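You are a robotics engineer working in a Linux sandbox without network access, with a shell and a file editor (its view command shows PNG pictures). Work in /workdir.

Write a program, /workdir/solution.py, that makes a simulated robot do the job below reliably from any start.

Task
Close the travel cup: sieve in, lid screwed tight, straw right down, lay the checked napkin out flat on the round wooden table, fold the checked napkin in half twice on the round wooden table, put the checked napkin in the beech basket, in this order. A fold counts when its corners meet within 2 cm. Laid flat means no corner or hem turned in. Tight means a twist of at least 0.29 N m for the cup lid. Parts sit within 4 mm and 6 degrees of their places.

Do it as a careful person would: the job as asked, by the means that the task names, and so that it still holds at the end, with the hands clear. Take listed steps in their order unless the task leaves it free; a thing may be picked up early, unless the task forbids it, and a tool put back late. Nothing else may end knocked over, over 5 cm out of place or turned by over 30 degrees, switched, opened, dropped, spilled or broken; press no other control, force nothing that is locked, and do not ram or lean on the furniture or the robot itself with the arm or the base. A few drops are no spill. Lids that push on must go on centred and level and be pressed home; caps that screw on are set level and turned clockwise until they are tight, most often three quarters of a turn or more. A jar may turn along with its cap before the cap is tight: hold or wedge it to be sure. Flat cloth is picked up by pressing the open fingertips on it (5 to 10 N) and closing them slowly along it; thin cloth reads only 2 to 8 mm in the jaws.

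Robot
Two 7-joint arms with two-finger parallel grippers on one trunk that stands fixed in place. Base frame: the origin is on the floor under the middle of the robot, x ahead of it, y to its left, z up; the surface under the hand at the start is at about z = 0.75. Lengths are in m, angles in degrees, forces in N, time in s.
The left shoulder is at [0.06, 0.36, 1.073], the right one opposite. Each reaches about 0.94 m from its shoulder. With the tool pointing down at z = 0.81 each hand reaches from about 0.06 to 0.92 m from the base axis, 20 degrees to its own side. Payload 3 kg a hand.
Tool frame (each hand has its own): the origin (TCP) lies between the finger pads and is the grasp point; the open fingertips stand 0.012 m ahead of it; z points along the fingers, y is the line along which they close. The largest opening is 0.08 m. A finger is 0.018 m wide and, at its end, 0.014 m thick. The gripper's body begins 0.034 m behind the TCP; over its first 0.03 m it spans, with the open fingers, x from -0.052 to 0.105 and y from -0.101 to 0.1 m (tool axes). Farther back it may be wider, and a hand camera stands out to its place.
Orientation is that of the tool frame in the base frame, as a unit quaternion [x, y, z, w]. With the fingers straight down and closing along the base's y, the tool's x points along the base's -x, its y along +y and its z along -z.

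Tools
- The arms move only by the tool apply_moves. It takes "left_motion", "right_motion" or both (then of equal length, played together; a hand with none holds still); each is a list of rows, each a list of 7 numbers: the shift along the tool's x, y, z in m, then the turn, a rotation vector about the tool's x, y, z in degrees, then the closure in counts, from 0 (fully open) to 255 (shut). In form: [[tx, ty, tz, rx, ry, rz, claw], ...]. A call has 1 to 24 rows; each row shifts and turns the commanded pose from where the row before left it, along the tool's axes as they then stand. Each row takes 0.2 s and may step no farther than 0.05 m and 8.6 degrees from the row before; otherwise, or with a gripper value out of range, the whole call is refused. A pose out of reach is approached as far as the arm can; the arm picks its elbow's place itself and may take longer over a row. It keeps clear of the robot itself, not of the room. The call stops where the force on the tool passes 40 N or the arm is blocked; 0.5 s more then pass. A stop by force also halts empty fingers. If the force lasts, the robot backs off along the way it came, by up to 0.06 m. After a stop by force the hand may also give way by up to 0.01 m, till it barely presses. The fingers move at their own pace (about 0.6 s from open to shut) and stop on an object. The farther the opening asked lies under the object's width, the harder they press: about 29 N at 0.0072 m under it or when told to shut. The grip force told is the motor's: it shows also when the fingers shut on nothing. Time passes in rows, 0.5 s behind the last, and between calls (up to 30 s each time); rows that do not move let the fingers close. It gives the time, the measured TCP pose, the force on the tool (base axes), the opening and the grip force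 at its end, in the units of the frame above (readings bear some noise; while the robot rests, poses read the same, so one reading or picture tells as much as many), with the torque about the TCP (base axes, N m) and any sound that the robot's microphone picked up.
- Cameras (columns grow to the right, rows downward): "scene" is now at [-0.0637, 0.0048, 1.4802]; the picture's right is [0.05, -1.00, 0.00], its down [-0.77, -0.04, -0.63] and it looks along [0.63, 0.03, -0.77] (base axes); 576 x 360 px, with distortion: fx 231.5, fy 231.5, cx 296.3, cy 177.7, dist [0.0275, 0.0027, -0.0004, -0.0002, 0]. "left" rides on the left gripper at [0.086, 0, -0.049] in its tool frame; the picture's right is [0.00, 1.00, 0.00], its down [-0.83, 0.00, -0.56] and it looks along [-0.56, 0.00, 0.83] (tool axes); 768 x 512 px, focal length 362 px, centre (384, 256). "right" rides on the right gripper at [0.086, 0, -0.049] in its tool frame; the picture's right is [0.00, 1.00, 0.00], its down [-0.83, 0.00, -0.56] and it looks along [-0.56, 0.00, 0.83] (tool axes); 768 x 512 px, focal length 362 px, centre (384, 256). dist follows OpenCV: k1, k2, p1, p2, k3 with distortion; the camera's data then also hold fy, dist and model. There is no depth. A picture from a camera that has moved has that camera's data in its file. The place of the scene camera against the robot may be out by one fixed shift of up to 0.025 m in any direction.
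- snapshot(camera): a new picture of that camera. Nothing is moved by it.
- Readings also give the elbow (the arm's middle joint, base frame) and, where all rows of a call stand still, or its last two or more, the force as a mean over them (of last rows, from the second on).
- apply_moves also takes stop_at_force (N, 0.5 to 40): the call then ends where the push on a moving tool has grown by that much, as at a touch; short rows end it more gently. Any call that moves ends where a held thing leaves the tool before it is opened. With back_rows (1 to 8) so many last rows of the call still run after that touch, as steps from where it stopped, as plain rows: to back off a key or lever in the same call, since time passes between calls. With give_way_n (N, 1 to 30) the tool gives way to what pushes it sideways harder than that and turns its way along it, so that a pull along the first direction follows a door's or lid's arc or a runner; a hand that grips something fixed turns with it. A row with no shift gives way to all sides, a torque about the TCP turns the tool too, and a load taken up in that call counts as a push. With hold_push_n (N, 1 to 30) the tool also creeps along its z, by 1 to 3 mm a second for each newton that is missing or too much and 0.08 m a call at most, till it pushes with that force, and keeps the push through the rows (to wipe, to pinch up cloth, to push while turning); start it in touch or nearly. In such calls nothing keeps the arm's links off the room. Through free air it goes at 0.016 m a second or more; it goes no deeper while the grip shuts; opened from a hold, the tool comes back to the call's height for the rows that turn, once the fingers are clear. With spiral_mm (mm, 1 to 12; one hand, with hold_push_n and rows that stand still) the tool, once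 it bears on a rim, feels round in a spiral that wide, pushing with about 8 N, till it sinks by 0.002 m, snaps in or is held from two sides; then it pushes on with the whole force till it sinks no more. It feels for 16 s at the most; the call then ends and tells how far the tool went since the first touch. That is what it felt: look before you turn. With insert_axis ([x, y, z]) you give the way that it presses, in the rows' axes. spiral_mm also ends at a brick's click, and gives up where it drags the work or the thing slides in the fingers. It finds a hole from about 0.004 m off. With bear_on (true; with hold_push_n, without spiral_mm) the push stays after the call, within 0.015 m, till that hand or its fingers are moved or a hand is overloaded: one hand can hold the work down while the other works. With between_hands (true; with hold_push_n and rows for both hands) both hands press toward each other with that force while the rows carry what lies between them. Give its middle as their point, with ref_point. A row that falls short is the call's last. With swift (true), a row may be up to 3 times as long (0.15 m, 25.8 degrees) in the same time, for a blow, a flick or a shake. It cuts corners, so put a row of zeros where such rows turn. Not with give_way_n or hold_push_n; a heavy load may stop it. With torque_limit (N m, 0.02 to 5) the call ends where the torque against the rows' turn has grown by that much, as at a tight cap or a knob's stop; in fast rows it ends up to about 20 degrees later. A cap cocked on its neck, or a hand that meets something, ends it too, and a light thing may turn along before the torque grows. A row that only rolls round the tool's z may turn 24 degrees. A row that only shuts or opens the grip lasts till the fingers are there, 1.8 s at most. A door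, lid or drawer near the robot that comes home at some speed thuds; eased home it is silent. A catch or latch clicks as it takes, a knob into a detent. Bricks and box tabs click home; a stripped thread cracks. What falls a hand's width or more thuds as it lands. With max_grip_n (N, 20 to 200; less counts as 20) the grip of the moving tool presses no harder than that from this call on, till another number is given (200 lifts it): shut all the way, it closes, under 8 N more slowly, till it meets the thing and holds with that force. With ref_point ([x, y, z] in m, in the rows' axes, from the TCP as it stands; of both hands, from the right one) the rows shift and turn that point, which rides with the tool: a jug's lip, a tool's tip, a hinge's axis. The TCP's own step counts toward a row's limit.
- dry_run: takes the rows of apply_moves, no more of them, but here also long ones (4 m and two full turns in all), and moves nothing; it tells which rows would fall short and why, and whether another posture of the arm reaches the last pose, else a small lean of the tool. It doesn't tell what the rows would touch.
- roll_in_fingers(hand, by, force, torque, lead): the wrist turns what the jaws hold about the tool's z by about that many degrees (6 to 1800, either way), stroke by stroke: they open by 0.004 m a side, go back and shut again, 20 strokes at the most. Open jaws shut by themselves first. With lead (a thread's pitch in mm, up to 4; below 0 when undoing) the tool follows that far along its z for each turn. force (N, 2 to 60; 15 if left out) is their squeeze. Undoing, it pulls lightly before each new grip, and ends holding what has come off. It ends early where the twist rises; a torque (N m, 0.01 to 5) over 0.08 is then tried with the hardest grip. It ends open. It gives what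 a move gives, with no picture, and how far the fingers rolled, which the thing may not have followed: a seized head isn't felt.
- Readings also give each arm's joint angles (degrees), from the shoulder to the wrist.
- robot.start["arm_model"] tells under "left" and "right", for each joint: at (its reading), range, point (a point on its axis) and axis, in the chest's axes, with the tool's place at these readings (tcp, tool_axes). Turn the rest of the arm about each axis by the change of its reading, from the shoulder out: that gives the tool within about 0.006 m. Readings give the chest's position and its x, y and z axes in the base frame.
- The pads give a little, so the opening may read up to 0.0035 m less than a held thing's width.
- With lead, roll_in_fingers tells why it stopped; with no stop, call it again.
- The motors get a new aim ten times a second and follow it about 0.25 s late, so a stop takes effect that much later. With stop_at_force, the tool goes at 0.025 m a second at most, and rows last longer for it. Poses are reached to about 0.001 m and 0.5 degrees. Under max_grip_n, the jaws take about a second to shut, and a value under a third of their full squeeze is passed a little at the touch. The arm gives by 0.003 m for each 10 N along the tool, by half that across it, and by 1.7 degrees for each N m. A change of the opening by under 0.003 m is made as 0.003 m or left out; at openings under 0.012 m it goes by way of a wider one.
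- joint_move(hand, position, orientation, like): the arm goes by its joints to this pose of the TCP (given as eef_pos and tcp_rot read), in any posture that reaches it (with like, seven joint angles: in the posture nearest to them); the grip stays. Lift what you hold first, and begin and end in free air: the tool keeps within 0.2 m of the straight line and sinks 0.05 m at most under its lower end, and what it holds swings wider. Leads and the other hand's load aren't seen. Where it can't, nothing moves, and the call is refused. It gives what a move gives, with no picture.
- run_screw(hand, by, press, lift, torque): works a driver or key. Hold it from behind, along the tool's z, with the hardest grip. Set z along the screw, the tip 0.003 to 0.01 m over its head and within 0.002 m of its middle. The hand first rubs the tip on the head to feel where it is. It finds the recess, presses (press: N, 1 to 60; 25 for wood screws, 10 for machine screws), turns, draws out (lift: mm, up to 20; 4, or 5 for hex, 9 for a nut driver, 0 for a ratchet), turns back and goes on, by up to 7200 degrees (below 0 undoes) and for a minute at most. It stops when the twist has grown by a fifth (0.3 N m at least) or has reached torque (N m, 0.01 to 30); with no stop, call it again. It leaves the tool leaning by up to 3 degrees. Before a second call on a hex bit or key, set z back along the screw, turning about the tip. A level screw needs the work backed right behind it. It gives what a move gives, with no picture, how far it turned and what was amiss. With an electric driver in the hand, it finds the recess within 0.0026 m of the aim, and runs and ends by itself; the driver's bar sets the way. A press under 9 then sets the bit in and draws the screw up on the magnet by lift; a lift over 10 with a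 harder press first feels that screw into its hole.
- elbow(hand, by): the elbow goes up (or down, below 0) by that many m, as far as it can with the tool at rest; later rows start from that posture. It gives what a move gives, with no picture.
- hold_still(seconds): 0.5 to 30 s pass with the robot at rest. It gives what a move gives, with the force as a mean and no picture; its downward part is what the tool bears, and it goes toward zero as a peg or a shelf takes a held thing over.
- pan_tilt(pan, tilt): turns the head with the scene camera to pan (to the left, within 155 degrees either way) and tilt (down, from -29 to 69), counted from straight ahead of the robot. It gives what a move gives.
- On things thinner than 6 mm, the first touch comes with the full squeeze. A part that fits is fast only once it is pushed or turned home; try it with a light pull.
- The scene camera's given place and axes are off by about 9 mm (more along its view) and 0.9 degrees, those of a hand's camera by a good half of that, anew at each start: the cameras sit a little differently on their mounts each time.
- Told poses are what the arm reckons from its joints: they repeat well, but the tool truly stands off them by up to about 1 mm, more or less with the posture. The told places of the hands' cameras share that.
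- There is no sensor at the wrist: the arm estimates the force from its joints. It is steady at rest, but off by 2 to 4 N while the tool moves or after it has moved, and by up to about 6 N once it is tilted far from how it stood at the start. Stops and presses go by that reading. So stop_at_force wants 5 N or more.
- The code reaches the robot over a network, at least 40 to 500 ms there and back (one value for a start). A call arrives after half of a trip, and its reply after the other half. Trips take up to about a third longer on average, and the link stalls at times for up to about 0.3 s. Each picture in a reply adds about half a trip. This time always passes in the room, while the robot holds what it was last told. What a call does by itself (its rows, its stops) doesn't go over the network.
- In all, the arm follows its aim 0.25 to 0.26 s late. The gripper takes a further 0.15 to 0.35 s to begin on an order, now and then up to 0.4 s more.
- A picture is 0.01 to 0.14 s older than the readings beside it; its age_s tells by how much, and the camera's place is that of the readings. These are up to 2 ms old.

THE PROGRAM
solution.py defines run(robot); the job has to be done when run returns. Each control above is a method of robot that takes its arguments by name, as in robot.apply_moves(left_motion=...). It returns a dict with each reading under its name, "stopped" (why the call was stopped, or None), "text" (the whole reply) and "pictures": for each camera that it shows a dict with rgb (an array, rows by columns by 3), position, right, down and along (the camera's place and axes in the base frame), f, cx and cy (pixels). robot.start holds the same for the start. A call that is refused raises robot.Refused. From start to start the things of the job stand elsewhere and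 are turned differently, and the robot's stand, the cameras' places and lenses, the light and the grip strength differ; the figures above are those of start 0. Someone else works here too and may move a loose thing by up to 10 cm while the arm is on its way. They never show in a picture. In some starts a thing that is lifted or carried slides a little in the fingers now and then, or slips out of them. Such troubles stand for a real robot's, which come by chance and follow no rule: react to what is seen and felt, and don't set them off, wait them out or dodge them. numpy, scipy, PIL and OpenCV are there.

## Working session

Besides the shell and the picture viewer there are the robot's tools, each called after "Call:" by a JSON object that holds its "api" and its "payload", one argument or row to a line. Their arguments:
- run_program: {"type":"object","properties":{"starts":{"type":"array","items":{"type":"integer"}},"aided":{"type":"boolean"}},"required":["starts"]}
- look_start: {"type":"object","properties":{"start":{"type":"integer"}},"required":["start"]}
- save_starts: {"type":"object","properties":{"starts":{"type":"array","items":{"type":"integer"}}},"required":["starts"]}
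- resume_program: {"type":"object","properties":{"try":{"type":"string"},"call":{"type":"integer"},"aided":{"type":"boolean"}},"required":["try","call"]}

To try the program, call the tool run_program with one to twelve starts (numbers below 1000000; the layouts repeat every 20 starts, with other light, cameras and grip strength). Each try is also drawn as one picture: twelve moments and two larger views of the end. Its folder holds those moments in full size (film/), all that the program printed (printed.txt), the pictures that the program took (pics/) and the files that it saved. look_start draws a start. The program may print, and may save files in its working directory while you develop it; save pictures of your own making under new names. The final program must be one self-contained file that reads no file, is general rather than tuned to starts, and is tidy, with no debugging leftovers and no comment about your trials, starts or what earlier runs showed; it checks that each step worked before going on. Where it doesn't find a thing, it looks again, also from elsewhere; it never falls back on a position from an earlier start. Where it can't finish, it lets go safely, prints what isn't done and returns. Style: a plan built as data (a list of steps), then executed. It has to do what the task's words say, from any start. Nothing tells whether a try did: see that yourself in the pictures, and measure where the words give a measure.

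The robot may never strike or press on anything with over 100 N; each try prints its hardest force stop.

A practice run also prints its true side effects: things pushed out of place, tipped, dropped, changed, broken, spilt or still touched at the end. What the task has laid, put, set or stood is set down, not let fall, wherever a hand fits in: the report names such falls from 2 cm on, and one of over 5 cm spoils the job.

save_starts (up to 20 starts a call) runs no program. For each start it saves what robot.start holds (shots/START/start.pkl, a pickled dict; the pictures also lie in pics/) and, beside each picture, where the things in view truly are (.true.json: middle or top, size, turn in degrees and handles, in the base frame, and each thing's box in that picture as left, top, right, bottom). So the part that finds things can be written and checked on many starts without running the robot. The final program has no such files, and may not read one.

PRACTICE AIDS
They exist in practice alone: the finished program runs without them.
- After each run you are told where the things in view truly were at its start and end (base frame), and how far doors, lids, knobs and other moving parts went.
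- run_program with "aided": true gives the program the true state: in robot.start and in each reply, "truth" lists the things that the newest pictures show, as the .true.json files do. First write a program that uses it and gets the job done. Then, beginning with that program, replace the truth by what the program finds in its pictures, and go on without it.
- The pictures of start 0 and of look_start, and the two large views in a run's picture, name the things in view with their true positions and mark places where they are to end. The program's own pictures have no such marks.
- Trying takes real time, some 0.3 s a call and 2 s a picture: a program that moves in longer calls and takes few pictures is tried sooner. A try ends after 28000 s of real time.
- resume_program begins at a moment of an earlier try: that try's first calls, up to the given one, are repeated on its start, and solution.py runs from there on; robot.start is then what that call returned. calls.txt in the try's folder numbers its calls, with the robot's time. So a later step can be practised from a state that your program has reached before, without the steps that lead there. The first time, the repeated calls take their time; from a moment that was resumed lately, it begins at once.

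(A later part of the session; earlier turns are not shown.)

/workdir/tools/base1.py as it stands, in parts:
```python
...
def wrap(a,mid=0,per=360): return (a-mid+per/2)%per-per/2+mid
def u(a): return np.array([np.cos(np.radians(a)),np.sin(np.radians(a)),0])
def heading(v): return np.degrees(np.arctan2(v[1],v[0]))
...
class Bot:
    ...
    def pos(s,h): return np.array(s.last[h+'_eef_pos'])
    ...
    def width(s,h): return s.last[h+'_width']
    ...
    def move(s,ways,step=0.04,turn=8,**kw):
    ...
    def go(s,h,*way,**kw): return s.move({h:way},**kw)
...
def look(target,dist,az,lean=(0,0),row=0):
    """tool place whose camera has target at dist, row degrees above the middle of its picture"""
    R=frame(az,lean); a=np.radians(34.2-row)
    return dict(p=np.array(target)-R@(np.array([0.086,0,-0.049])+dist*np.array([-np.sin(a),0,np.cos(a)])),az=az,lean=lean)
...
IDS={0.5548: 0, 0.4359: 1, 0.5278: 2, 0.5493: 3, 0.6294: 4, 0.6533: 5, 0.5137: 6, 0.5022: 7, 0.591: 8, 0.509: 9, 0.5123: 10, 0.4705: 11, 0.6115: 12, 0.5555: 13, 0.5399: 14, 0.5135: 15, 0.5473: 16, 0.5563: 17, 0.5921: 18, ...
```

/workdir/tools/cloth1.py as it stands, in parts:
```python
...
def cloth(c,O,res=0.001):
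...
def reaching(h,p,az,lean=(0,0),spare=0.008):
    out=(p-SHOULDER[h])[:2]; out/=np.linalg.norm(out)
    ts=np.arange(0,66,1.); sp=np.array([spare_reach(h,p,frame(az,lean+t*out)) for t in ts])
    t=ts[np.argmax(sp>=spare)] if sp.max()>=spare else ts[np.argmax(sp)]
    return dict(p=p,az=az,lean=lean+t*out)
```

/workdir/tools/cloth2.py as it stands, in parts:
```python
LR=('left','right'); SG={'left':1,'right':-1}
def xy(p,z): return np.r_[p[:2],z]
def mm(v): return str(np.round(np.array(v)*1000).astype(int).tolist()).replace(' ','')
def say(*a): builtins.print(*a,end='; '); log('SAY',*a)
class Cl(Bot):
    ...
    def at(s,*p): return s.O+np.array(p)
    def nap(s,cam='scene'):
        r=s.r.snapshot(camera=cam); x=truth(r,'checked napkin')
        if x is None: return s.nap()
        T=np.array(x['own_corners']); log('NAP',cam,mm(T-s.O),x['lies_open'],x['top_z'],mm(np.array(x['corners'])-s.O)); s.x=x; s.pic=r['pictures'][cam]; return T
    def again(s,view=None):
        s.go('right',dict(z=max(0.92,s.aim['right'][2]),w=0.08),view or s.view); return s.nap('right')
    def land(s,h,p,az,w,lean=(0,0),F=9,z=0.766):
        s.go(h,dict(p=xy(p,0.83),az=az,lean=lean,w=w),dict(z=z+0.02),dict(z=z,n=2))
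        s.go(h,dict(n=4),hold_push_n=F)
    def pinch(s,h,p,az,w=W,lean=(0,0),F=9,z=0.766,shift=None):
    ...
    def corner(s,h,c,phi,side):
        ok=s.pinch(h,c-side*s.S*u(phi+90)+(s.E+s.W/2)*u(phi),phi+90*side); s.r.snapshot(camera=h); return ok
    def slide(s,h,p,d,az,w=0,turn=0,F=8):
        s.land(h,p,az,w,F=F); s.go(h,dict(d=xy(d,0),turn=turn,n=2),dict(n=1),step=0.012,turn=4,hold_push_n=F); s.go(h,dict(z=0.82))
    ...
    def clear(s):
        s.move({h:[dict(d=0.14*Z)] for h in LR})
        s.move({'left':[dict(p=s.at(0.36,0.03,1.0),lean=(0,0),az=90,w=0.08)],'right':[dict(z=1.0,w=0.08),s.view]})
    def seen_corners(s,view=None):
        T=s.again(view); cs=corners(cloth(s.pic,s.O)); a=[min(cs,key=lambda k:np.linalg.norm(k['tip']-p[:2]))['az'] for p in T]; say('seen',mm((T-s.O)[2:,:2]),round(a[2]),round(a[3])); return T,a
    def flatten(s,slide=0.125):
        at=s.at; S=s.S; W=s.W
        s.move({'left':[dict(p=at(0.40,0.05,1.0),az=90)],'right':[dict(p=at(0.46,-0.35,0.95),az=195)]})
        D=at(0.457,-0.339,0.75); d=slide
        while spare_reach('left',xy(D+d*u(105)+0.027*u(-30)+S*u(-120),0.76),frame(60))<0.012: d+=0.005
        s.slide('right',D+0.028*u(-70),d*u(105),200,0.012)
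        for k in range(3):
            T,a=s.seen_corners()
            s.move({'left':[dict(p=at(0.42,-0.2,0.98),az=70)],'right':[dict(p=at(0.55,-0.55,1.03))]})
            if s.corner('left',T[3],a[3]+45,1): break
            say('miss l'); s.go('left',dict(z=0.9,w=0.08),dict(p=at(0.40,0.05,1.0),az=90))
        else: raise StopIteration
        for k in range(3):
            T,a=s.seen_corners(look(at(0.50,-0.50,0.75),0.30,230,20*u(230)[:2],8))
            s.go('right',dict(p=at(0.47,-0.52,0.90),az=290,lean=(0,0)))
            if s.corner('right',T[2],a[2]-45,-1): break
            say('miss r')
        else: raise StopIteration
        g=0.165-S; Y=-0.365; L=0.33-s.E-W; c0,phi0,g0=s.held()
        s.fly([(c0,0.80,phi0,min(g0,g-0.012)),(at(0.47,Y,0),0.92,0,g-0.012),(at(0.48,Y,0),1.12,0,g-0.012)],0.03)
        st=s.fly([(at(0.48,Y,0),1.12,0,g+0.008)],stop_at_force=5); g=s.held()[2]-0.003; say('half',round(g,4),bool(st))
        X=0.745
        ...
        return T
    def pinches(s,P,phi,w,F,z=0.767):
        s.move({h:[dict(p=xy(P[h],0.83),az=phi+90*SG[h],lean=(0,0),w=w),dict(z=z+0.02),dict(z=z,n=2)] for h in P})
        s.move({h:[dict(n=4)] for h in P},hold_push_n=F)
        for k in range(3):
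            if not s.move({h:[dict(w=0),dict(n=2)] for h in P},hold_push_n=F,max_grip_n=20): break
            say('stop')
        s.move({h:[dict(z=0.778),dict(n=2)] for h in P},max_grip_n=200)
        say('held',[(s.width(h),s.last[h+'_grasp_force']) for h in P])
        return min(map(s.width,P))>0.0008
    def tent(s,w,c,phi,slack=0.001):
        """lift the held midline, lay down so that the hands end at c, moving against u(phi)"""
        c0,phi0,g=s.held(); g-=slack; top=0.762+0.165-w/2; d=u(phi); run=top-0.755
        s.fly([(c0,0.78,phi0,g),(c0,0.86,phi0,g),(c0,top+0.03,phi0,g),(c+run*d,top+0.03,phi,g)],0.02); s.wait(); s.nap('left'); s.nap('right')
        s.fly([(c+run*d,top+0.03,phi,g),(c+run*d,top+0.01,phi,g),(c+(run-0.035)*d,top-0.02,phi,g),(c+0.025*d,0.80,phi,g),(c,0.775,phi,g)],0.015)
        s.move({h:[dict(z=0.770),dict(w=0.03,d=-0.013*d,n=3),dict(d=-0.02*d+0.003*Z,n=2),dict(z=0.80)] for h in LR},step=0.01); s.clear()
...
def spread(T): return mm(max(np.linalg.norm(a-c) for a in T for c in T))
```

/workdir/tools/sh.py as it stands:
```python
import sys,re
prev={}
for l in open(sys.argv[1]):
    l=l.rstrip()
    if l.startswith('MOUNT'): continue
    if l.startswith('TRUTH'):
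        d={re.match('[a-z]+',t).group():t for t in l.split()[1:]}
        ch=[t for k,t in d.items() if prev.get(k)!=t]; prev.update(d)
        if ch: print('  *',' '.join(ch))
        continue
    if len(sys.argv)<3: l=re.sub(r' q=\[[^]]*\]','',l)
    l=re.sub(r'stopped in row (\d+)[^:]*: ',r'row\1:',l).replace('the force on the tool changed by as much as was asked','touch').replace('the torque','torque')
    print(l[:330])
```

View /workdir/tmp/m.png

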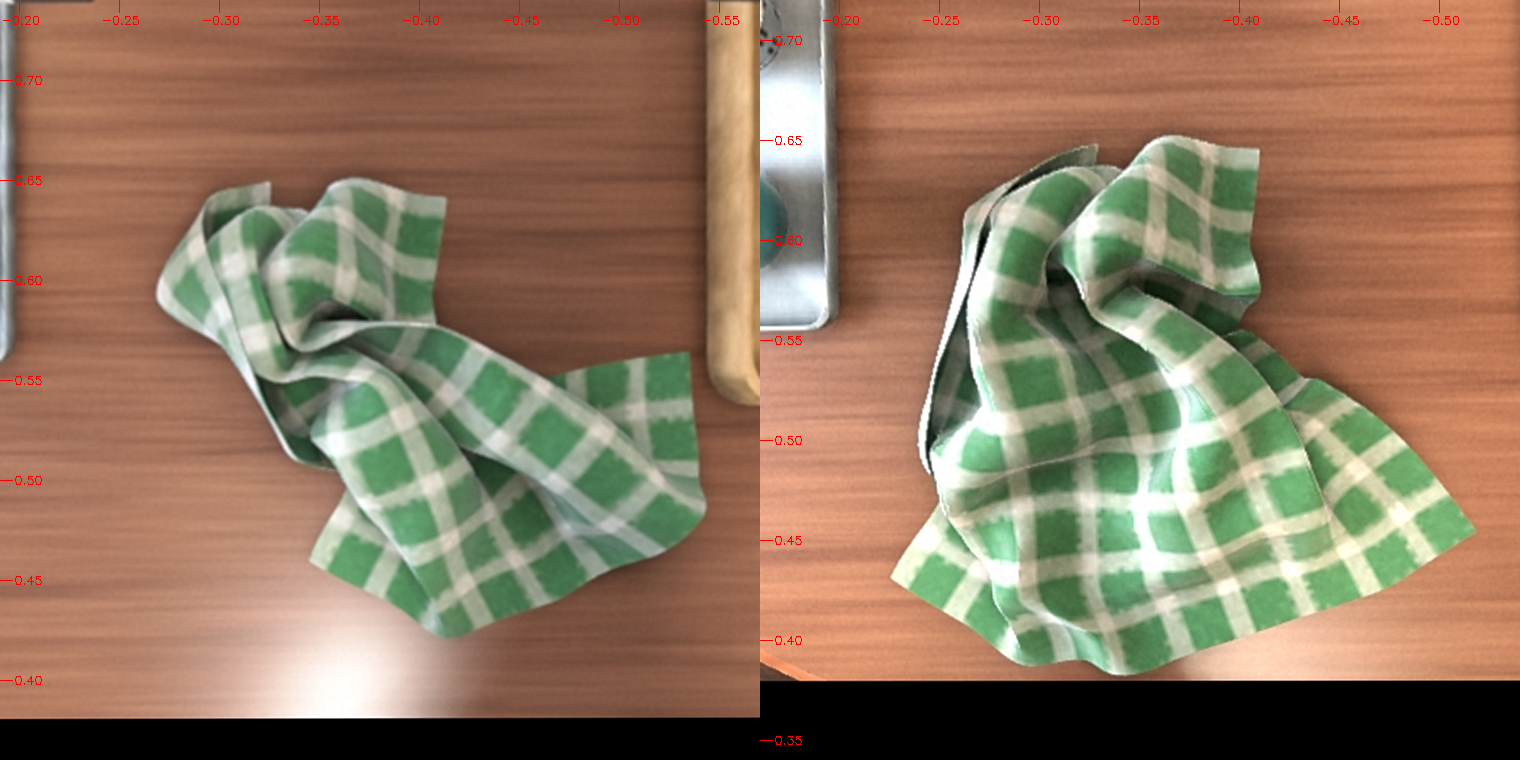

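```bash
cd /workdir && python3 tools/sh.py runs/014_start10/log.txt q | sed -n 10,18p | cut -c1-200; python3 - <<'E'
s=open('tools/cloth2.py').read()
old=s[s.index("            if s.corner('left',T[3]"):s.index("        else: raise StopIteration\n        for k in range(3):\n            T,a=s.seen_corners(look")]
new='''            if s.first(T,a,modes[k]): break
            say('miss l'); s.go('left',dict(z=0.77),dict(w=0.04),dict(n=1),dict(z=0.9),dict(p=at(0.40,0.05,1.0),az=90,w=0.08))
'''
s=s.replace(old,new).replace("def flatten(s,slide=0.125):","def flatten(s,modes,slide=0.125):")
s=s.replace('''    def slide(s,h''','''    def first(s,T,a,mode):
        h='left'; phi=a[3]+45; d=u(phi); c=T[3]-s.S*u(phi+90); az=phi+90
        if mode[0]=='plough':
            tilt,top=mode[1:]; s.land(h,c+(s.E+0.006)*d,az,0.012,tilt*d[:2],8)
            s.go(h,dict(w=top,d=(top-0.012)/2*d,n=int((top-0.012)/0.005)),dict(n=1),dict(w=s.W,d=-(top-s.W)/2*d,n=int((top-s.W)/0.005)),dict(n=1),hold_push_n=8); s.r.snapshot(camera=h)
            s.go(h,dict(lean=0.3*d),dict(n=3),hold_push_n=9); s.shut(h)
        if mode[0]=='scoop': s.pinch(h,c+(mode[1]+mode[2]/2)*d,az,mode[2],mode[3]*d[:2],12,shift=d)
        if mode[0]=='pin':
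            s.land(h,T[3]+0.02*u(a[3]),100,0,25*u(-70)[:2],8); s.go(h,dict(n=2),hold_push_n=8,bear_on=True)
            s.land('right',T[3]+mode[1]*u(-48),250,0.03,F=7,z=0.78); s.go('right',dict(n=3),hold_push_n=7); s.go('right',dict(d=mode[2]*u(-70)),step=0.012,hold_push_n=7)
            s.move({'right':[dict(z=0.83),dict(d=[0,-0.05,0.08])],'left':[dict(z=0.83),dict(p=s.at(0.40,0.05,1.0),az=90,lean=(0,0))]})
            T,a=s.seen_corners(); s.move({'left':[dict(p=s.at(0.42,-0.2,0.98),az=70)],'right':[dict(p=s.at(0.55,-0.55,1.03))]})
            s.corner(h,T[3],a[3]+45,1)
        D=s.nap(h)[3]-s.pos(h); say(mode,mm(D),s.width(h))
        return s.width(h)>0.0008 and D[2]>-0.02 and np.linalg.norm(D[:2])<0.03
    def shut(s,h,F=9):
        for k in range(3):
            if not s.go(h,dict(w=0),dict(n=2),hold_push_n=F,max_grip_n=20): break
            say('stop',s.width(h))
        s.go(h,dict(z=0.778,lean=(0,0)),dict(n=2),max_grip_n=200)
    def slide(s,h''')
s=s.replace("s.move({h:[dict(d=0.14*Z)] for h in LR})","s.move({h:[dict(d=0.05*Z),dict(d=0.09*Z+([-0.04,0.03,0] if h=='left' else [0,-0.05,0]))] for h in LR})")
s=s.replace("def pinches(s,P,phi,w,F,z=0.767):\n        s.move({h:[dict(p=xy(P[h],0.83),az=phi+90*SG[h],lean=(0,0),w=w)","def pinches(s,P,phi,w,F,z=0.767,roll=0):\n        s.move({h:[dict(p=xy(P[h],0.83),az=phi+90*SG[h],lean=-roll*(h=='left')*u(phi+90),w=w)")
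s=s.replace("s.move({h:[dict(z=0.778),dict(n=2)] for h in P},max_grip_n=200)","s.move({h:[dict(z=0.778),dict(n=3)] for h in P},max_grip_n=200)")
open('tools/cloth2.py','w').write(s)
E
cat > tmp/e17.py <<'E'
PL=('plough',3,0.075); P2=('plough',5,0.08); P3=('plough',2,0.06); SC=('scoop',-0.003,0.04,2); PN=('pin',0.14,0.07); PN2=('pin',0.17,0.10)
# first-corner modes; stagger, inset, opening, force, roll; transfer e,w,tilt,F
V={0:((PL,PN,SC),8,3,50,9,0,(-4,50,1.5,12)),2:((P2,PN,SC),8,3,70,15,0,(-8,60,1,12)),3:((P3,PL,PN),8,8,60,12,6,(-4,40,2,12)),6:((SC,PL,PN),4,2,60,12,0,(-4,50,3,20)),
   8:((PN,PL,SC),0,3,80,22,0,(-4,60,1.5,20)),14:((PN2,PL,SC),0,12,80,22,0,(4,50,1,20)),5:((PL,PN,SC),12,3,50,9,0,(-4,50,1.5,12)),15:((P2,PN,SC),5,5,70,20,6,(-8,60,1,12)),
   1:((PN,PL,SC),10,6,60,15,0,(-4,40,2,12)),4:((SC,P2,PN),6,0,60,12,0,(-4,50,3,20)),10:((PL,PN,SC),8,3,60,12,0,(-4,60,1.5,20)),9:((P3,P2,PN),0,12,60,25,0,(4,50,1,20))}
def run(robot):
    b=Cl(robot); at=b.at; O=b.O; S=b.S; sid=IDS[robot.start['left_eef_pos'][0]]
    modes,stag,inset,w2,F2,roll,(e3,w3,tilt3,F3)=V[sid]; stag/=1000; inset/=1000; w2/=1000; e3/=1000; w3/=1000
    def err(T,pairs): return mm([(T[i]-T[j])[:2] for i,j in pairs])
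    try:
        T=b.flatten(modes)
        b.view=look(at(0.50,-0.36,0.75),0.36,180,20*u(180)[:2],8) if sid!=10 else b.view
        mid=(T[0]+T[1])/2-0.165*u(0); d=0.485+O[0]-mid[0]
        b.slide('right',mid-0.03*u(0),np.r_[d,-0.365+O[1]-mid[1],0],180,0.08,-wrap(heading(T[0]-T[1])-90)); T=b.again()
        phi=heading(T[0]-T[1])-90; w=0.045; k=0.162-stag/2
        b.move({'left':[dict(p=at(0.45,-0.2,0.98),az=90)],'right':[dict(p=at(0.48,-0.52,0.92),az=270,lean=(0,0))]})
        if not b.pinches({'left':T[0]-k*u(phi)-S*u(phi+90),'right':T[1]-k*u(phi)+S*u(phi+90)},phi,w,9): return
        b.tent(w,at(0.405,-0.365,0) if sid!=10 else at(0.435,-0.375,0),0 if sid!=10 else 12)
        T=b.nap('right'); say('FOLD1',err(T,((3,0),(2,1))),b.x['top_z'])
        phi=heading(T[0]+T[3]-T[1]-T[2])-90; c=T.mean(0)-0.0825*u(phi)
        b.slide('right',c,at(0.487,-0.29,0)-c,180+phi,0.08,90-phi,F=9)
        T=b.again(); ct=cloth(b.pic,O); far=(T[1]+T[2])/2
        a=ct[(np.abs(ct[:,0]-far[0]+0.11)<0.08)&(ct[:,1]<far[1]-0.12)]; k1,k0=np.polyfit(a[:,0],a[:,1],1); phi=np.degrees(np.arctan(k1)); x=far[0]-0.165
        P={'left':np.r_[x,(T[2,1]+T[3,1])/2-inset,0]}; P['right']=P['left']-u(phi+90)*(P['left'][1]-(k0+k1*x)-0.011); say('TURNED',round(phi,1),err(T,((3,0),(2,1))),mm(P['left']-P['right']))
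        b.move({'left':[dict(p=at(0.45,-0.15,0.95),az=90)],'right':[dict(p=at(0.49,-0.40,0.92),az=270,lean=(0,0))]})
        b.move({h:[dict(p=xy(P[h],0.90))] for h in LR})
        if not b.pinches(P,phi,w2,F2,roll=roll): return
        b.move({h:[dict(z=0.81)] for h in LR},step=0.015); T2=b.nap('left'); b.nap('right'); say('two',mm((T2-T)[:,0]))
        b.tent(w2,at(0.41,-0.29,0) if sid!=10 else at(0.43,-0.28,0),0 if sid!=10 else 8)
        T=b.nap('right'); say('FOLD2',spread(T),mm((T-T.mean(0))[:,:2]),b.x['top_z'])
        ct=cloth(b.pic,O); M=ct[np.argmin(ct@u(45)[:2])]; phi=heading(T.mean(0)[:2]-M); d=u(phi); m=xy(M,0)+(e3+w3/2)*d
        b.go('left',look(at(0.48,-0.33,0.85),0.36,115,35*u(-65)[:2],8))
        b.go('right',dict(p=xy(m,0.92),az=phi+270,lean=(0,0)))
        ok=b.pinch('right',m,phi+270,w3,lean=tilt3*d[:2],F=F3,z=0.768,shift=d); b.nap('right'); say('four',b.width('right'))
        if not ok: return
        hang=0.233-e3-w3; top=0.767+hang; K=at(0.651,-0.656,0); d=u(45)
        def R(t,z): return reaching('right',xy(K+t*d,z),315)
        b.go('right',dict(p=xy(b.pos('right')+0.09*d,0.99)),dict(n=3),step=0.02); T=b.nap('left'); say('hang',mm(T-b.pos('right')))
        b.go('right',R(0.112,1.01),dict(n=4),R(0.112,top+0.005),R(0.08,top-0.025),R(0.11-hang+0.025,0.805),R(0.11-hang-0.005,0.782),step=0.015); b.nap('right')
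        b.go('right',dict(z=0.776),dict(w=0.03,d=-0.012*d,n=3),dict(z=0.80,d=-0.008*d,n=3),dict(z=0.85))
        T=b.again(look(at(0.65,-0.656,0.75),0.3,180,24*u(180)[:2],8)); say('BASKET',spread(T),mm((T-T.mean(0))[:,:2]),mm(T.mean(0)-O),b.x['top_z'])
    except StopIteration: say('gave up')
E
cat tools/base1.py tools/cloth1.py tools/cloth2.py tmp/e17.py > solution.py && python3 -c "import solution"
```

```text
t=16.5 l [0.3203,-0.0995,0.9799] az=70 e=[0.3,0.5,-0.1][0.0,0.0,0.1] F=[-3.8,0.3,-1.7] T=-0.13 w=0.0801 g=0.2 q=[43,3,18,129,-1,48,-48]
t=16.5 r [0.4497,-0.4496,1.0299] az=180 e=[-0.3,0.4,-0.1][0.1,0.2,0.1] F=[-1.3,0.6,0.6] T=-0.1 w=0.0801 g=0.0 q=[12,-9,-22,132,-7,80,-7]
t=19.4 l [0.3442,-0.1406,0.7659] az=58 e=[0.4,0.9,-0.1][0.2,0.1,0.1] F=[-0.8,0.3,-0.6] T=0.06 w=0.042 g=0.1 q=[46,36,13,119,-17,26,-50]
t=20.8 l [0.3444,-0.1422,0.7641] az=58 e=[0.6,-0.7,-1.9][0.2,0.6,-0.3] F=[-1.8,0.7,9.1] T=0.13 w=0.0417 g=0.0 q=[47,36,12,119,-18,26,-50]
t=23.6 l [0.3454,-0.1433,0.7641] az=57 e=[1.6,-1.8,2.7][-0.2,0.5,-0.4] F=[-1.3,-2.8,10.2] T=-0.12 w=0.0 g=20.8 q=[47,36,12,119,-18,26,-50]
t=24.8 l [0.3437,-0.1414,0.7753] az=57 e=[-0.1,0.1,-2.8][-0.2,-0.0,0.3] F=[-2.0,-2.3,-1.4] T=-0.13 w=0.0 g=20.2 q=[46,35,13,119,-17,28,-51]
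SAY miss l
t=27.9 l [0.2993,0.1503,0.9997] az=90 e=[-0.7,0.3,-0.3][0.1,0.0,-0.2] F=[-1.3,-1.8,-1.2] T=-0.08 w=0.0798 g=0.0 q=[31,-38,11,165,8,53,-55]
t=30.4 r [0.5045,-0.2706,1.0297] az=180 e=[-0.3,-0.6,-0.3][0.1,0.1,-0.1] F=[-0.8,-0.4,2.3] T=0.06 w=0.0801 g=0.1 q=[21,1,-11,121,4,82,8]
```

Call:
{"api": "run_program", "payload": {
  "starts": [0,2,3,6,8,14,5,15,1,4,10,9],
  "aided": true
}}

```text
start 0: the program ran to its end; ended at 92 s after 47 calls; force stops 0; side effects: none; picture: runs/019_start0/film.png
truly, at the start (base frame, m): travel cup middle [0.611, -0.141, 0.814], turned -90.0 degrees; pip sieve middle [0.708, -0.143, 0.773], turned -90.0 degrees; drinking straw middle [0.711, -0.056, 0.849], turned -90.0 degrees; cup lid middle [0.611, -0.054, 0.774], turned -90.0 degrees; checked napkin middle [0.548, -0.379, 0.767], its own corners [[0.65, -0.32, 0.752], [0.642, -0.41, 0.751], [0.563, -0.534, 0.751], [0.457, -0.339, 0.752]], 32% lying open; round wooden table top [0.833, -0.381, 0.75], turned -90.0 degrees; beech basket inside top [0.651, -0.656, 0.755], turned -90.0 degrees; cup tray middle [0.656, -0.101, 0.772], turned -90.0 degrees
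truly, at the end (base frame, m): travel cup middle [0.611, -0.141, 0.814], turned -90.0 degrees; pip sieve middle [0.708, -0.143, 0.773], turned -90.0 degrees; drinking straw middle [0.711, -0.056, 0.849], turned -90.0 degrees; cup lid middle [0.611, -0.054, 0.774], turned -90.0 degrees; checked napkin middle [0.547, -0.367, 0.762], its own corners [[0.646, -0.364, 0.751], [0.673, -0.455, 0.751], [0.432, -0.522, 0.751], [0.468, -0.211, 0.751]], 50% lying open; round wooden table top [0.833, -0.381, 0.75], turned -90.0 degrees; beech basket inside top [0.651, -0.656, 0.755], turned -90.0 degrees; beech basket middle [0.651, -0.656, 0.77], turned -90.0 degrees; cup tray middle [0.656, -0.101, 0.772], turned -90.0 degrees
seen [[446,-514],[430,-214]] 79 -80; ('plough', 3, 0.075) [-8,13,-20] 0.0021; miss l; seen [[446,-515],[440,-214]] 79 -77; seen [[441,-528],[436,-213]] 74 -71; ('pin', 0.14, 0.07) [-7,12,-24] 0.0021; miss l; seen [[437,-526],[448,-209]] 71 -71; ('scoop', -0.003, 0.04, 2) [-8,11,-23] 0.0021; miss l; gave up;

start 2: the program ran to its end; ended at 148 s after 74 calls; force stops 0; side effects: picnic napkin is still touched; picture: runs/019_start2/film.png
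truly, at the start (base frame, m): travel cup middle [0.611, -0.141, 0.814], turned -90.0 degrees; pip sieve middle [0.708, -0.143, 0.773], turned -90.0 degrees; drinking straw middle [0.711, -0.056, 0.849], turned -90.0 degrees; cup lid middle [0.611, -0.054, 0.774], turned -90.0 degrees; checked napkin middle [0.548, -0.379, 0.767], its own corners [[0.65, -0.32, 0.752], [0.642, -0.41, 0.751], [0.563, -0.534, 0.751], [0.457, -0.339, 0.752]], 32% lying open; round wooden table top [0.833, -0.381, 0.75], turned -90.0 degrees; beech basket inside top [0.651, -0.656, 0.755], turned -90.0 degrees; cup tray middle [0.656, -0.101, 0.772], turned -90.0 degrees
truly, at the end (base frame, m): cup lid middle [0.611, -0.054, 0.774], turned -90.0 degrees; checked napkin middle [0.49, -0.365, 0.754], its own corners [[0.646, -0.201, 0.751], [0.621, -0.532, 0.751], [0.348, -0.532, 0.756], [0.357, -0.206, 0.751]], 86% lying open; cup tray middle [0.656, -0.101, 0.772], turned -90.0 degrees; beech basket middle [0.651, -0.656, 0.77], turned -90.0 degrees
seen [[449,-515],[431,-214]] 77 -83; ('plough', 5, 0.08) [-3,13,-23] 0.0019; miss l; seen [[447,-514],[428,-213]] 77 -88; seen [[435,-533],[427,-215]] 74 -68; ('pin', 0.14, 0.07) [-6,11,-24] 0.0022; miss l; seen [[430,-532],[423,-215]] 72 -53; ('scoop', -0.003, 0.04, 2) [1,13,-2] 0.0022; seen [[426,-529],[457,-220]] 69 -66; half 0.1506 True; FLAT 0.94 [[740,-210],[720,-541],[398,-523],[428,-206]]; held [(0.0, 0.0), (0.0019, 36.0)];

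start 3: the program ran to its end; ended at 233 s after 100 calls; force stops 1, the hardest at 40 N; side effects: none; picture: runs/019_start3/film.png
truly, at the start (base frame, m): travel cup middle [0.611, -0.141, 0.814], turned -90.0 degrees; pip sieve middle [0.708, -0.143, 0.773], turned -90.0 degrees; drinking straw middle [0.711, -0.056, 0.849], turned -90.0 degrees; cup lid middle [0.611, -0.054, 0.774], turned -90.0 degrees; checked napkin middle [0.548, -0.379, 0.767], its own corners [[0.65, -0.32, 0.752], [0.642, -0.41, 0.751], [0.563, -0.534, 0.751], [0.457, -0.339, 0.752]], 32% lying open; round wooden table top [0.833, -0.381, 0.75], turned -90.0 degrees; beech basket inside top [0.651, -0.656, 0.755], turned -90.0 degrees; cup tray middle [0.656, -0.101, 0.772], turned -90.0 degrees
truly, at the end (base frame, m): travel cup middle [0.611, -0.141, 0.814], turned -90.0 degrees; pip sieve middle [0.708, -0.143, 0.773], turned -90.0 degrees; checked napkin middle [0.656, -0.687, 0.768], its own corners [[0.732, -0.637, 0.756], [0.735, -0.624, 0.758], [0.753, -0.636, 0.756], [0.707, -0.679, 0.756]], 25% lying open; round wooden table top [0.833, -0.381, 0.75], turned -90.0 degrees; beech basket inside top [0.651, -0.656, 0.755], turned -90.0 degrees; beech basket middle [0.651, -0.656, 0.77], turned -90.0 degrees; cup tray middle [0.656, -0.101, 0.772], turned -90.0 degrees
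seen [[448,-514],[431,-214]] 79 -81; ('plough', 2, 0.06) [-19,19,-14] 0.0015; seen [[447,-514],[426,-221]] 78 -61; half 0.1432 True; FLAT 0.87 [[705,-192],[725,-499],[423,-526],[382,-234]]; PULLED 0.93 [[724,-192],[747,-499],[429,-529],[396,-222]]; held [(0.0015, 35.0), (0.0021, 35.1)]; FOLD1 [[-1,-11],[-8,-12]] 0.766; TURNED -2.6 [[8,0],[10,-9]] [6,140,0]; held [(0.0125, 33.8), (0.0017, 35.2)]; two [21,-37,-26,21]; FOLD2 153 [[5,40],[27,42],[27,4],[-60,-85]] 0.796; stop 0.0338; weak 0.0029 6.4; four 0.0029; hang [[11,7,-213],[38,13,-196],[53,-2,-192],[1,-56,-203]]; BASKET 63 [[0,7],[3,20],[21,8],[-25,-35]] [732,-644,756] 0.793;

start 6: the program ran to its end; ended at 200 s after 92 calls; force stops 3, the hardest at 40 N; side effects: none; picture: runs/019_start6/film.png
truly, at the start (base frame, m): travel cup middle [0.611, -0.141, 0.814], turned -90.0 degrees; pip sieve middle [0.708, -0.143, 0.773], turned -90.0 degrees; drinking straw middle [0.711, -0.056, 0.849], turned -90.0 degrees; cup lid middle [0.611, -0.054, 0.774], turned -90.0 degrees; checked napkin middle [0.548, -0.379, 0.767], its own corners [[0.65, -0.32, 0.752], [0.642, -0.41, 0.751], [0.563, -0.534, 0.751], [0.457, -0.339, 0.752]], 32% lying open; round wooden table top [0.833, -0.381, 0.75], turned -90.0 degrees; beech basket inside top [0.651, -0.656, 0.755], turned -90.0 degrees; cup tray middle [0.656, -0.101, 0.772], turned -90.0 degrees
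truly, at the end (base frame, m): travel cup middle [0.611, -0.141, 0.814], turned -90.0 degrees; pip sieve middle [0.708, -0.143, 0.773], turned -90.0 degrees; checked napkin middle [0.663, -0.668, 0.768], its own corners [[0.684, -0.599, 0.756], [0.733, -0.581, 0.756], [0.724, -0.622, 0.756], [0.704, -0.668, 0.756]], 23% lying open; round wooden table top [0.833, -0.381, 0.75], turned -90.0 degrees; beech basket inside top [0.651, -0.656, 0.755], turned -90.0 degrees; beech basket middle [0.651, -0.656, 0.77], turned -90.0 degrees; cup tray middle [0.656, -0.101, 0.772], turned -90.0 degrees
seen [[441,-510],[429,-210]] 75 -80; weak 0.0024 3.5; ('scoop', -0.003, 0.04, 2) [7,11,-13] 0.0024; seen [[441,-511],[457,-230]] 75 -85; half 0.1501 True; FLAT 0.88 [[760,-220],[714,-540],[420,-497],[431,-208]]; held [(0.0021, 15.5), (0.0021, 21.6)]; FOLD1 [[12,-15],[-8,-14]] 0.764; TURNED -2.1 [[13,13],[14,-8]] [6,152,0]; held [(0.0129, 20.2), (0.0032, 10.7)]; two [26,-39,-39,29]; FOLD2 106 [[-18,15],[23,43],[24,-10],[-28,-49]] 0.787; stop 0.0303; stop 0.015; stop 0.0021; four 0.0021; hang [[-7,12,-215],[35,47,-202],[8,-20,-216],[-4,-40,-214]]; BASKET 92 [[-27,19],[22,37],[13,-4],[-7,-50]] [711,-618,756] 0.794;

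start 8: the program ran to its end; ended at 238 s after 104 calls; force stops 5, the hardest at 40 N; side effects: none; picture: runs/019_start8/film.png
truly, at the start (base frame, m): travel cup middle [0.611, -0.141, 0.814], turned -90.0 degrees; pip sieve middle [0.708, -0.143, 0.773], turned -90.0 degrees; drinking straw middle [0.711, -0.056, 0.849], turned -90.0 degrees; cup lid middle [0.611, -0.054, 0.774], turned -90.0 degrees; checked napkin middle [0.548, -0.379, 0.767], its own corners [[0.65, -0.32, 0.752], [0.642, -0.41, 0.751], [0.563, -0.534, 0.751], [0.457, -0.339, 0.752]], 32% lying open; round wooden table top [0.833, -0.381, 0.75], turned -90.0 degrees; beech basket inside top [0.651, -0.656, 0.755], turned -90.0 degrees; cup tray middle [0.656, -0.101, 0.772], turned -90.0 degrees
truly, at the end (base frame, m): travel cup middle [0.611, -0.141, 0.814], turned -90.0 degrees; pip sieve middle [0.708, -0.143, 0.773], turned -90.0 degrees; checked napkin middle [0.652, -0.667, 0.76], its own corners [[0.696, -0.582, 0.756], [0.728, -0.591, 0.758], [0.75, -0.617, 0.756], [0.726, -0.594, 0.756]], 26% lying open; round wooden table top [0.833, -0.381, 0.75], turned -90.0 degrees; beech basket inside top [0.651, -0.656, 0.755], turned -90.0 degrees; beech basket middle [0.651, -0.656, 0.77], turned -90.0 degrees; cup tray middle [0.656, -0.101, 0.772], turned -90.0 degrees
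seen [[448,-514],[428,-213]] 77 -82; seen [[435,-539],[426,-215]] 76 -73; ('pin', 0.14, 0.07) [-7,17,-19] 0.0021; seen [[414,-529],[437,-223]] 66 -48; half 0.1417 True; FLAT 0.89 [[738,-194],[733,-520],[446,-520],[423,-221]]; held [(0.0021, 21.7), (0.0021, 20.4)]; FOLD1 [[-14,-6],[-10,2]] 0.767; TURNED -3.8 [[1,-10],[-1,-10]] [9,135,0]; held [(0.003, 21.5), (0.003, 7.5)]; two [43,-45,-35,45]; short l 0.054; short r 0.06; FOLD2 53 [[-30,9],[8,-1],[21,-6],[2,-3]] 0.775; stop 0.0511; stop 0.0244; stop 0.0053; four 0.003; hang [[-14,-4,-202],[23,-3,-180],[24,-24,-184],[12,-2,-188]]; BASKET 64 [[-29,14],[3,5],[25,-21],[1,2]] [725,-596,756] 0.785;

start 14: the program ran to its end; ended at 106 s after 47 calls; force stops 0; side effects: none; picture: runs/019_start14/film.png
truly, at the start (base frame, m): travel cup middle [0.611, -0.141, 0.814], turned -90.0 degrees; pip sieve middle [0.708, -0.143, 0.773], turned -90.0 degrees; drinking straw middle [0.711, -0.056, 0.849], turned -90.0 degrees; cup lid middle [0.611, -0.054, 0.774], turned -90.0 degrees; checked napkin middle [0.548, -0.379, 0.767], its own corners [[0.65, -0.32, 0.752], [0.642, -0.41, 0.751], [0.563, -0.534, 0.751], [0.457, -0.339, 0.752]], 32% lying open; round wooden table top [0.833, -0.381, 0.75], turned -90.0 degrees; beech basket inside top [0.651, -0.656, 0.755], turned -90.0 degrees; cup tray middle [0.656, -0.101, 0.772], turned -90.0 degrees
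truly, at the end (base frame, m): travel cup middle [0.611, -0.141, 0.814], turned -90.0 degrees; pip sieve middle [0.708, -0.143, 0.773], turned -90.0 degrees; drinking straw middle [0.711, -0.056, 0.849], turned -90.0 degrees; cup lid middle [0.611, -0.054, 0.774], turned -90.0 degrees; checked napkin middle [0.549, -0.37, 0.759], its own corners [[0.64, -0.357, 0.751], [0.673, -0.489, 0.751], [0.424, -0.536, 0.751], [0.419, -0.207, 0.751]], 60% lying open; round wooden table top [0.833, -0.381, 0.75], turned -90.0 degrees; beech basket inside top [0.651, -0.656, 0.755], turned -90.0 degrees; beech basket middle [0.651, -0.656, 0.77], turned -90.0 degrees; cup tray middle [0.656, -0.101, 0.772], turned -90.0 degrees
seen [[452,-517],[430,-215]] 80 -80; seen [[436,-543],[426,-216]] 69 -68; ('pin', 0.17, 0.1) [-6,11,-24] 0.002; miss l; seen [[426,-537],[420,-221]] 63 -54; ('plough', 3, 0.075) [-9,20,-25] 0.0022; miss l; seen [[428,-539],[413,-211]] 65 -47; ('scoop', -0.003, 0.04, 2) [-13,11,-24] 0.002; miss l; gave up;

start 5: the program ran to its end; ended at 89 s after 47 calls; force stops 0; side effects: none; picture: runs/019_start5/film.png
truly, at the start (base frame, m): travel cup middle [0.661, -0.191, 0.814], turned -90.0 degrees; pip sieve middle [0.758, -0.193, 0.773], turned -90.0 degrees; drinking straw middle [0.761, -0.106, 0.849], turned -90.0 degrees; cup lid middle [0.661, -0.104, 0.774], turned -90.0 degrees; checked napkin middle [0.598, -0.429, 0.767], its own corners [[0.7, -0.37, 0.752], [0.692, -0.46, 0.751], [0.613, -0.584, 0.751], [0.507, -0.389, 0.752]], 32% lying open; round wooden table top [0.883, -0.431, 0.75], turned -90.0 degrees; beech basket inside top [0.701, -0.706, 0.755], turned -90.0 degrees
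truly, at the end (base frame, m): travel cup middle [0.661, -0.191, 0.814], turned -90.0 degrees; pip sieve middle [0.758, -0.193, 0.773], turned -90.0 degrees; drinking straw middle [0.761, -0.106, 0.849], turned -90.0 degrees; cup lid middle [0.661, -0.104, 0.774], turned -90.0 degrees; checked napkin middle [0.591, -0.421, 0.761], its own corners [[0.711, -0.412, 0.751], [0.731, -0.504, 0.751], [0.483, -0.586, 0.751], [0.47, -0.264, 0.751]], 55% lying open; round wooden table top [0.883, -0.431, 0.75], turned -90.0 degrees; beech basket inside top [0.701, -0.706, 0.755], turned -90.0 degrees; beech basket middle [0.701, -0.706, 0.77], turned -90.0 degrees; cup tray middle [0.706, -0.151, 0.772], turned -90.0 degrees
seen [[449,-515],[429,-215]] 80 -79; ('plough', 3, 0.075) [-7,13,-21] 0.002; miss l; seen [[447,-515],[430,-215]] 81 -69; seen [[434,-536],[425,-213]] 71 -63; ('pin', 0.14, 0.07) [-8,17,-23] 0.002; miss l; seen [[434,-536],[414,-213]] 71 -51; ('scoop', -0.003, 0.04, 2) [-11,11,-23] 0.002; miss l; gave up;

start 15: the program ran to its end; ended at 290 s after 130 calls; force stops 0; side effects: none; picture: runs/019_start15/film.png
truly, at the start (base frame, m): travel cup middle [0.711, -0.141, 0.814], turned -90.0 degrees; pip sieve middle [0.808, -0.143, 0.773], turned -90.0 degrees; drinking straw middle [0.811, -0.056, 0.849], turned -90.0 degrees; cup lid middle [0.711, -0.054, 0.774], turned -90.0 degrees; checked napkin middle [0.648, -0.379, 0.767], its own corners [[0.75, -0.32, 0.752], [0.742, -0.41, 0.751], [0.663, -0.534, 0.751], [0.557, -0.339, 0.752]], 32% lying open; round wooden table top [0.933, -0.381, 0.75], turned -90.0 degrees; beech basket inside top [0.751, -0.656, 0.755], turned -90.0 degrees; cup tray middle [0.756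, -0.101, 0.772], turned -90.0 degrees; blue striped towel middle [0.505, 0.299, 0.619], its own corners [[0.395, 0.35, 0.601], [0.428, 0.234, 0.601], [0.59, 0.3, 0.638], [0.619, 0.356, 0.603]], 25% lying open
truly, at the end (base frame, m): travel cup middle [0.711, -0.141, 0.814], turned -90.0 degrees; pip sieve middle [0.808, -0.143, 0.773], turned -90.0 degrees; checked napkin middle [0.742, -0.67, 0.763], its own corners [[0.78, -0.591, 0.758], [0.798, -0.589, 0.756], [0.838, -0.614, 0.756], [0.86, -0.663, 0.781]], 28% lying open; round wooden table top [0.933, -0.381, 0.75], turned -90.0 degrees; beech basket inside top [0.751, -0.656, 0.755], turned -90.0 degrees; beech basket middle [0.751, -0.656, 0.77], turned -90.0 degrees; cup tray middle [0.756, -0.101, 0.772], turned -90.0 degrees
seen [[450,-516],[428,-217]] 78 -75; ('plough', 5, 0.08) [-6,18,-22] 0.0018; miss l; seen [[445,-514],[424,-221]] 77 -51; seen [[438,-544],[421,-224]] 76 -57; ('pin', 0.14, 0.07) [-11,15,-23] 0.0018; miss l; seen [[419,-534],[413,-232]] 66 -25; ('scoop', -0.003, 0.04, 2) [-2,4,12] 0.0022; seen [[400,-514],[448,-228]] 57 -81; half 0.1422 True; FLAT 0.89 [[677,-192],[693,-504],[377,-520],[370,-218]]; PULLED 0.95 [[706,-193],[727,-505],[401,-524],[382,-215]]; held [(0.0022, 35.7), (0.0022, 36.1)]; FOLD1 [[-10,1],[23,6]] 0.772; TURNED 0.8 [[4,-10],[-6,21]] [-2,141,0]; held [(0.0108, 34.3), (0.0025, 36.3)]; two [31,-34,-31,20]; FOLD2 86 [[-2,34],[9,11],[38,-10],[-45,-34]] 0.78; four 0.0036; hang [[-44,27,-196],[19,28,-172],[35,4,-185],[35,-49,-195]]; BASKET 110 [[-39,23],[-21,25],[19,0],[41,-49]] [719,-614,763] 0.784;

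start 1: the program ran to its end; ended at 95 s after 47 calls; force stops 0; side effects: none; picture: runs/019_start1/film.png
truly, at the start (base frame, m): travel cup middle [0.661, -0.041, 0.814], turned -90.0 degrees; pip sieve middle [0.758, -0.043, 0.773], turned -90.0 degrees; drinking straw middle [0.761, 0.044, 0.849], turned -90.0 degrees; cup lid middle [0.661, 0.046, 0.774], turned -90.0 degrees; checked napkin middle [0.598, -0.279, 0.767], its own corners [[0.7, -0.22, 0.752], [0.692, -0.31, 0.751], [0.613, -0.434, 0.751], [0.507, -0.239, 0.752]], 32% lying open; round wooden table top [0.883, -0.281, 0.75], turned -90.0 degrees; beech basket inside top [0.701, -0.556, 0.755], turned -90.0 degrees; cup tray middle [0.706, -0.001, 0.772], turned -90.0 degrees
truly, at the end (base frame, m): travel cup middle [0.661, -0.041, 0.814], turned -90.0 degrees; pip sieve middle [0.758, -0.043, 0.773], turned -90.0 degrees; drinking straw middle [0.761, 0.044, 0.849], turned -90.0 degrees; cup lid middle [0.661, 0.046, 0.774], turned -90.0 degrees; checked napkin middle [0.59, -0.254, 0.761], its own corners [[0.696, -0.25, 0.755], [0.714, -0.344, 0.751], [0.481, -0.423, 0.751], [0.486, -0.11, 0.751]], 51% lying open; round wooden table top [0.883, -0.281, 0.75], turned -90.0 degrees; beech basket inside top [0.701, -0.556, 0.755], turned -90.0 degrees; beech basket middle [0.701, -0.556, 0.77], turned -90.0 degrees; cup tray middle [0.706, -0.001, 0.772], turned -90.0 degrees
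seen [[450,-516],[432,-213]] 79 -81; seen [[446,-532],[433,-215]] 80 -79; ('pin', 0.14, 0.07) [-5,11,-25] 0.0018; miss l; seen [[436,-527],[438,-214]] 75 -86; ('plough', 3, 0.075) [-2,16,-25] 0.0022; miss l; seen [[438,-528],[428,-215]] 76 -53; ('scoop', -0.003, 0.04, 2) [-11,9,-25] 0.0022; miss l; gave up;

start 4: the program ran to its end; ended at 95 s after 41 calls; force stops 0; side effects: picnic napkin is still touched; picture: runs/019_start4/film.png
truly, at the start (base frame, m): travel cup middle [0.611, -0.091, 0.814], turned -90.0 degrees; pip sieve middle [0.708, -0.093, 0.773], turned -90.0 degrees; drinking straw middle [0.711, -0.006, 0.849], turned -90.0 degrees; cup lid middle [0.611, -0.004, 0.774], turned -90.0 degrees; checked napkin middle [0.548, -0.329, 0.767], its own corners [[0.65, -0.27, 0.752], [0.642, -0.36, 0.751], [0.563, -0.484, 0.751], [0.457, -0.289, 0.752]], 32% lying open; round wooden table top [0.833, -0.331, 0.75], turned -90.0 degrees; beech basket inside top [0.651, -0.606, 0.755], turned -90.0 degrees
truly, at the end (base frame, m): cup lid middle [0.611, -0.004, 0.774], turned -90.0 degrees; checked napkin middle [0.491, -0.308, 0.752], its own corners [[0.641, -0.142, 0.751], [0.637, -0.469, 0.751], [0.353, -0.479, 0.757], [0.341, -0.154, 0.733]], 89% lying open; round wooden table top [0.833, -0.331, 0.75], turned -90.0 degrees; cup tray middle [0.656, -0.051, 0.772], turned -90.0 degrees; beech basket middle [0.651, -0.606, 0.77], turned -90.0 degrees
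seen [[448,-515],[430,-215]] 79 -81; ('scoop', -0.003, 0.04, 2) [8,9,-11] 0.0021; seen [[449,-515],[459,-237]] 80 -126; half 0.149 True; FLAT 0.95 [[761,-214],[737,-541],[431,-532],[442,-206]]; held [(0.0, 18.2), (0.0021, 22.9)];

start 10: the program ran to its end; ended at 127 s after 73 calls; force stops 4, the hardest at 40 N; side effects: picnic napkin is still touched; picture: runs/019_start10/film.png
truly, at the start (base frame, m): travel cup middle [0.511, -0.041, 0.814], turned -90.0 degrees; pip sieve middle [0.608, -0.043, 0.773], turned -90.0 degrees; drinking straw middle [0.611, 0.044, 0.849], turned -90.0 degrees; cup lid middle [0.511, 0.046, 0.774], turned -90.0 degrees; checked napkin middle [0.448, -0.279, 0.767], its own corners [[0.55, -0.22, 0.752], [0.542, -0.31, 0.751], [0.463, -0.434, 0.751], [0.357, -0.239, 0.752]], 32% lying open; round wooden table top [0.733, -0.281, 0.75], turned -90.0 degrees; beech basket inside top [0.551, -0.556, 0.755], turned -90.0 degrees; cup tray middle [0.556, -0.001, 0.772], turned -90.0 degrees
truly, at the end (base frame, m): travel cup middle [0.511, -0.041, 0.814], turned -90.0 degrees; pip sieve middle [0.608, -0.043, 0.773], turned -90.0 degrees; checked napkin middle [0.437, -0.256, 0.763], its own corners [[0.543, -0.245, 0.751], [0.568, -0.328, 0.751], [0.318, -0.425, 0.751], [0.351, -0.118, 0.769]], 46% lying open; round wooden table top [0.733, -0.281, 0.75], turned -90.0 degrees; cup tray middle [0.556, -0.001, 0.772], turned -90.0 degrees; beech basket middle [0.551, -0.556, 0.77], turned -90.0 degrees
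seen [[446,-515],[429,-214]] 77 -80; ('plough', 3, 0.075) [-5,10,-24] 0.0021; miss l; seen [[448,-516],[427,-215]] 79 -59; seen [[442,-531],[424,-222]] 79 -54; ('pin', 0.14, 0.07) [-8,17,-23] 0.0021; miss l; seen [[440,-530],[417,-219]] 78 -43; ('scoop', -0.003, 0.04, 2) [-1,13,-7] 0.0027; seen [[428,-521],[451,-218]] 70 -50; stop 0.0; weak 0.0 8.3; miss r; seen [[421,-523],[451,-218]] 63 -49; stop 0.0237; weak 0.0 6.1; miss r; seen [[416,-522],[451,-218]] 59 -44; stop 0.0237; weak 0.0 0.0; miss r; gave up;

start 9: the program ran to its end; ended at 111 s after 50 calls; force stops 0; side effects: none; picture: runs/019_start9/film.png
truly, at the start (base frame, m): travel cup middle [0.661, -0.091, 0.814], turned -90.0 degrees; pip sieve middle [0.758, -0.093, 0.773], turned -90.0 degrees; drinking straw middle [0.761, -0.006, 0.849], turned -90.0 degrees; cup lid middle [0.661, -0.004, 0.774], turned -90.0 degrees; checked napkin middle [0.598, -0.329, 0.767], its own corners [[0.7, -0.27, 0.752], [0.692, -0.36, 0.751], [0.613, -0.484, 0.751], [0.507, -0.289, 0.752]], 32% lying open; round wooden table top [0.883, -0.331, 0.75], turned -90.0 degrees; beech basket inside top [0.701, -0.606, 0.755], turned -90.0 degrees
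truly, at the end (base frame, m): travel cup middle [0.661, -0.091, 0.814], turned -90.0 degrees; pip sieve middle [0.758, -0.093, 0.773], turned -90.0 degrees; drinking straw middle [0.761, -0.006, 0.849], turned -90.0 degrees; cup lid middle [0.661, -0.004, 0.774], turned -90.0 degrees; checked napkin middle [0.59, -0.31, 0.761], its own corners [[0.706, -0.308, 0.754], [0.719, -0.388, 0.751], [0.489, -0.483, 0.751], [0.457, -0.166, 0.751]], 54% lying open; round wooden table top [0.883, -0.331, 0.75], turned -90.0 degrees; beech basket inside top [0.701, -0.606, 0.755], turned -90.0 degrees; beech basket middle [0.701, -0.606, 0.77], turned -90.0 degrees; cup tray middle [0.706, -0.051, 0.772], turned -90.0 degrees
seen [[450,-516],[430,-216]] 80 -81; ('plough', 2, 0.06) [-4,14,-24] 0.0022; miss l; seen [[452,-517],[426,-214]] 82 -61; ('plough', 5, 0.08) [-7,16,-25] 0.0019; miss l; seen [[452,-517],[419,-209]] 83 -61; seen [[446,-537],[415,-211]] 78 -59; ('pin', 0.14, 0.07) [-7,10,-24] 0.0019; miss l; gave up;
```

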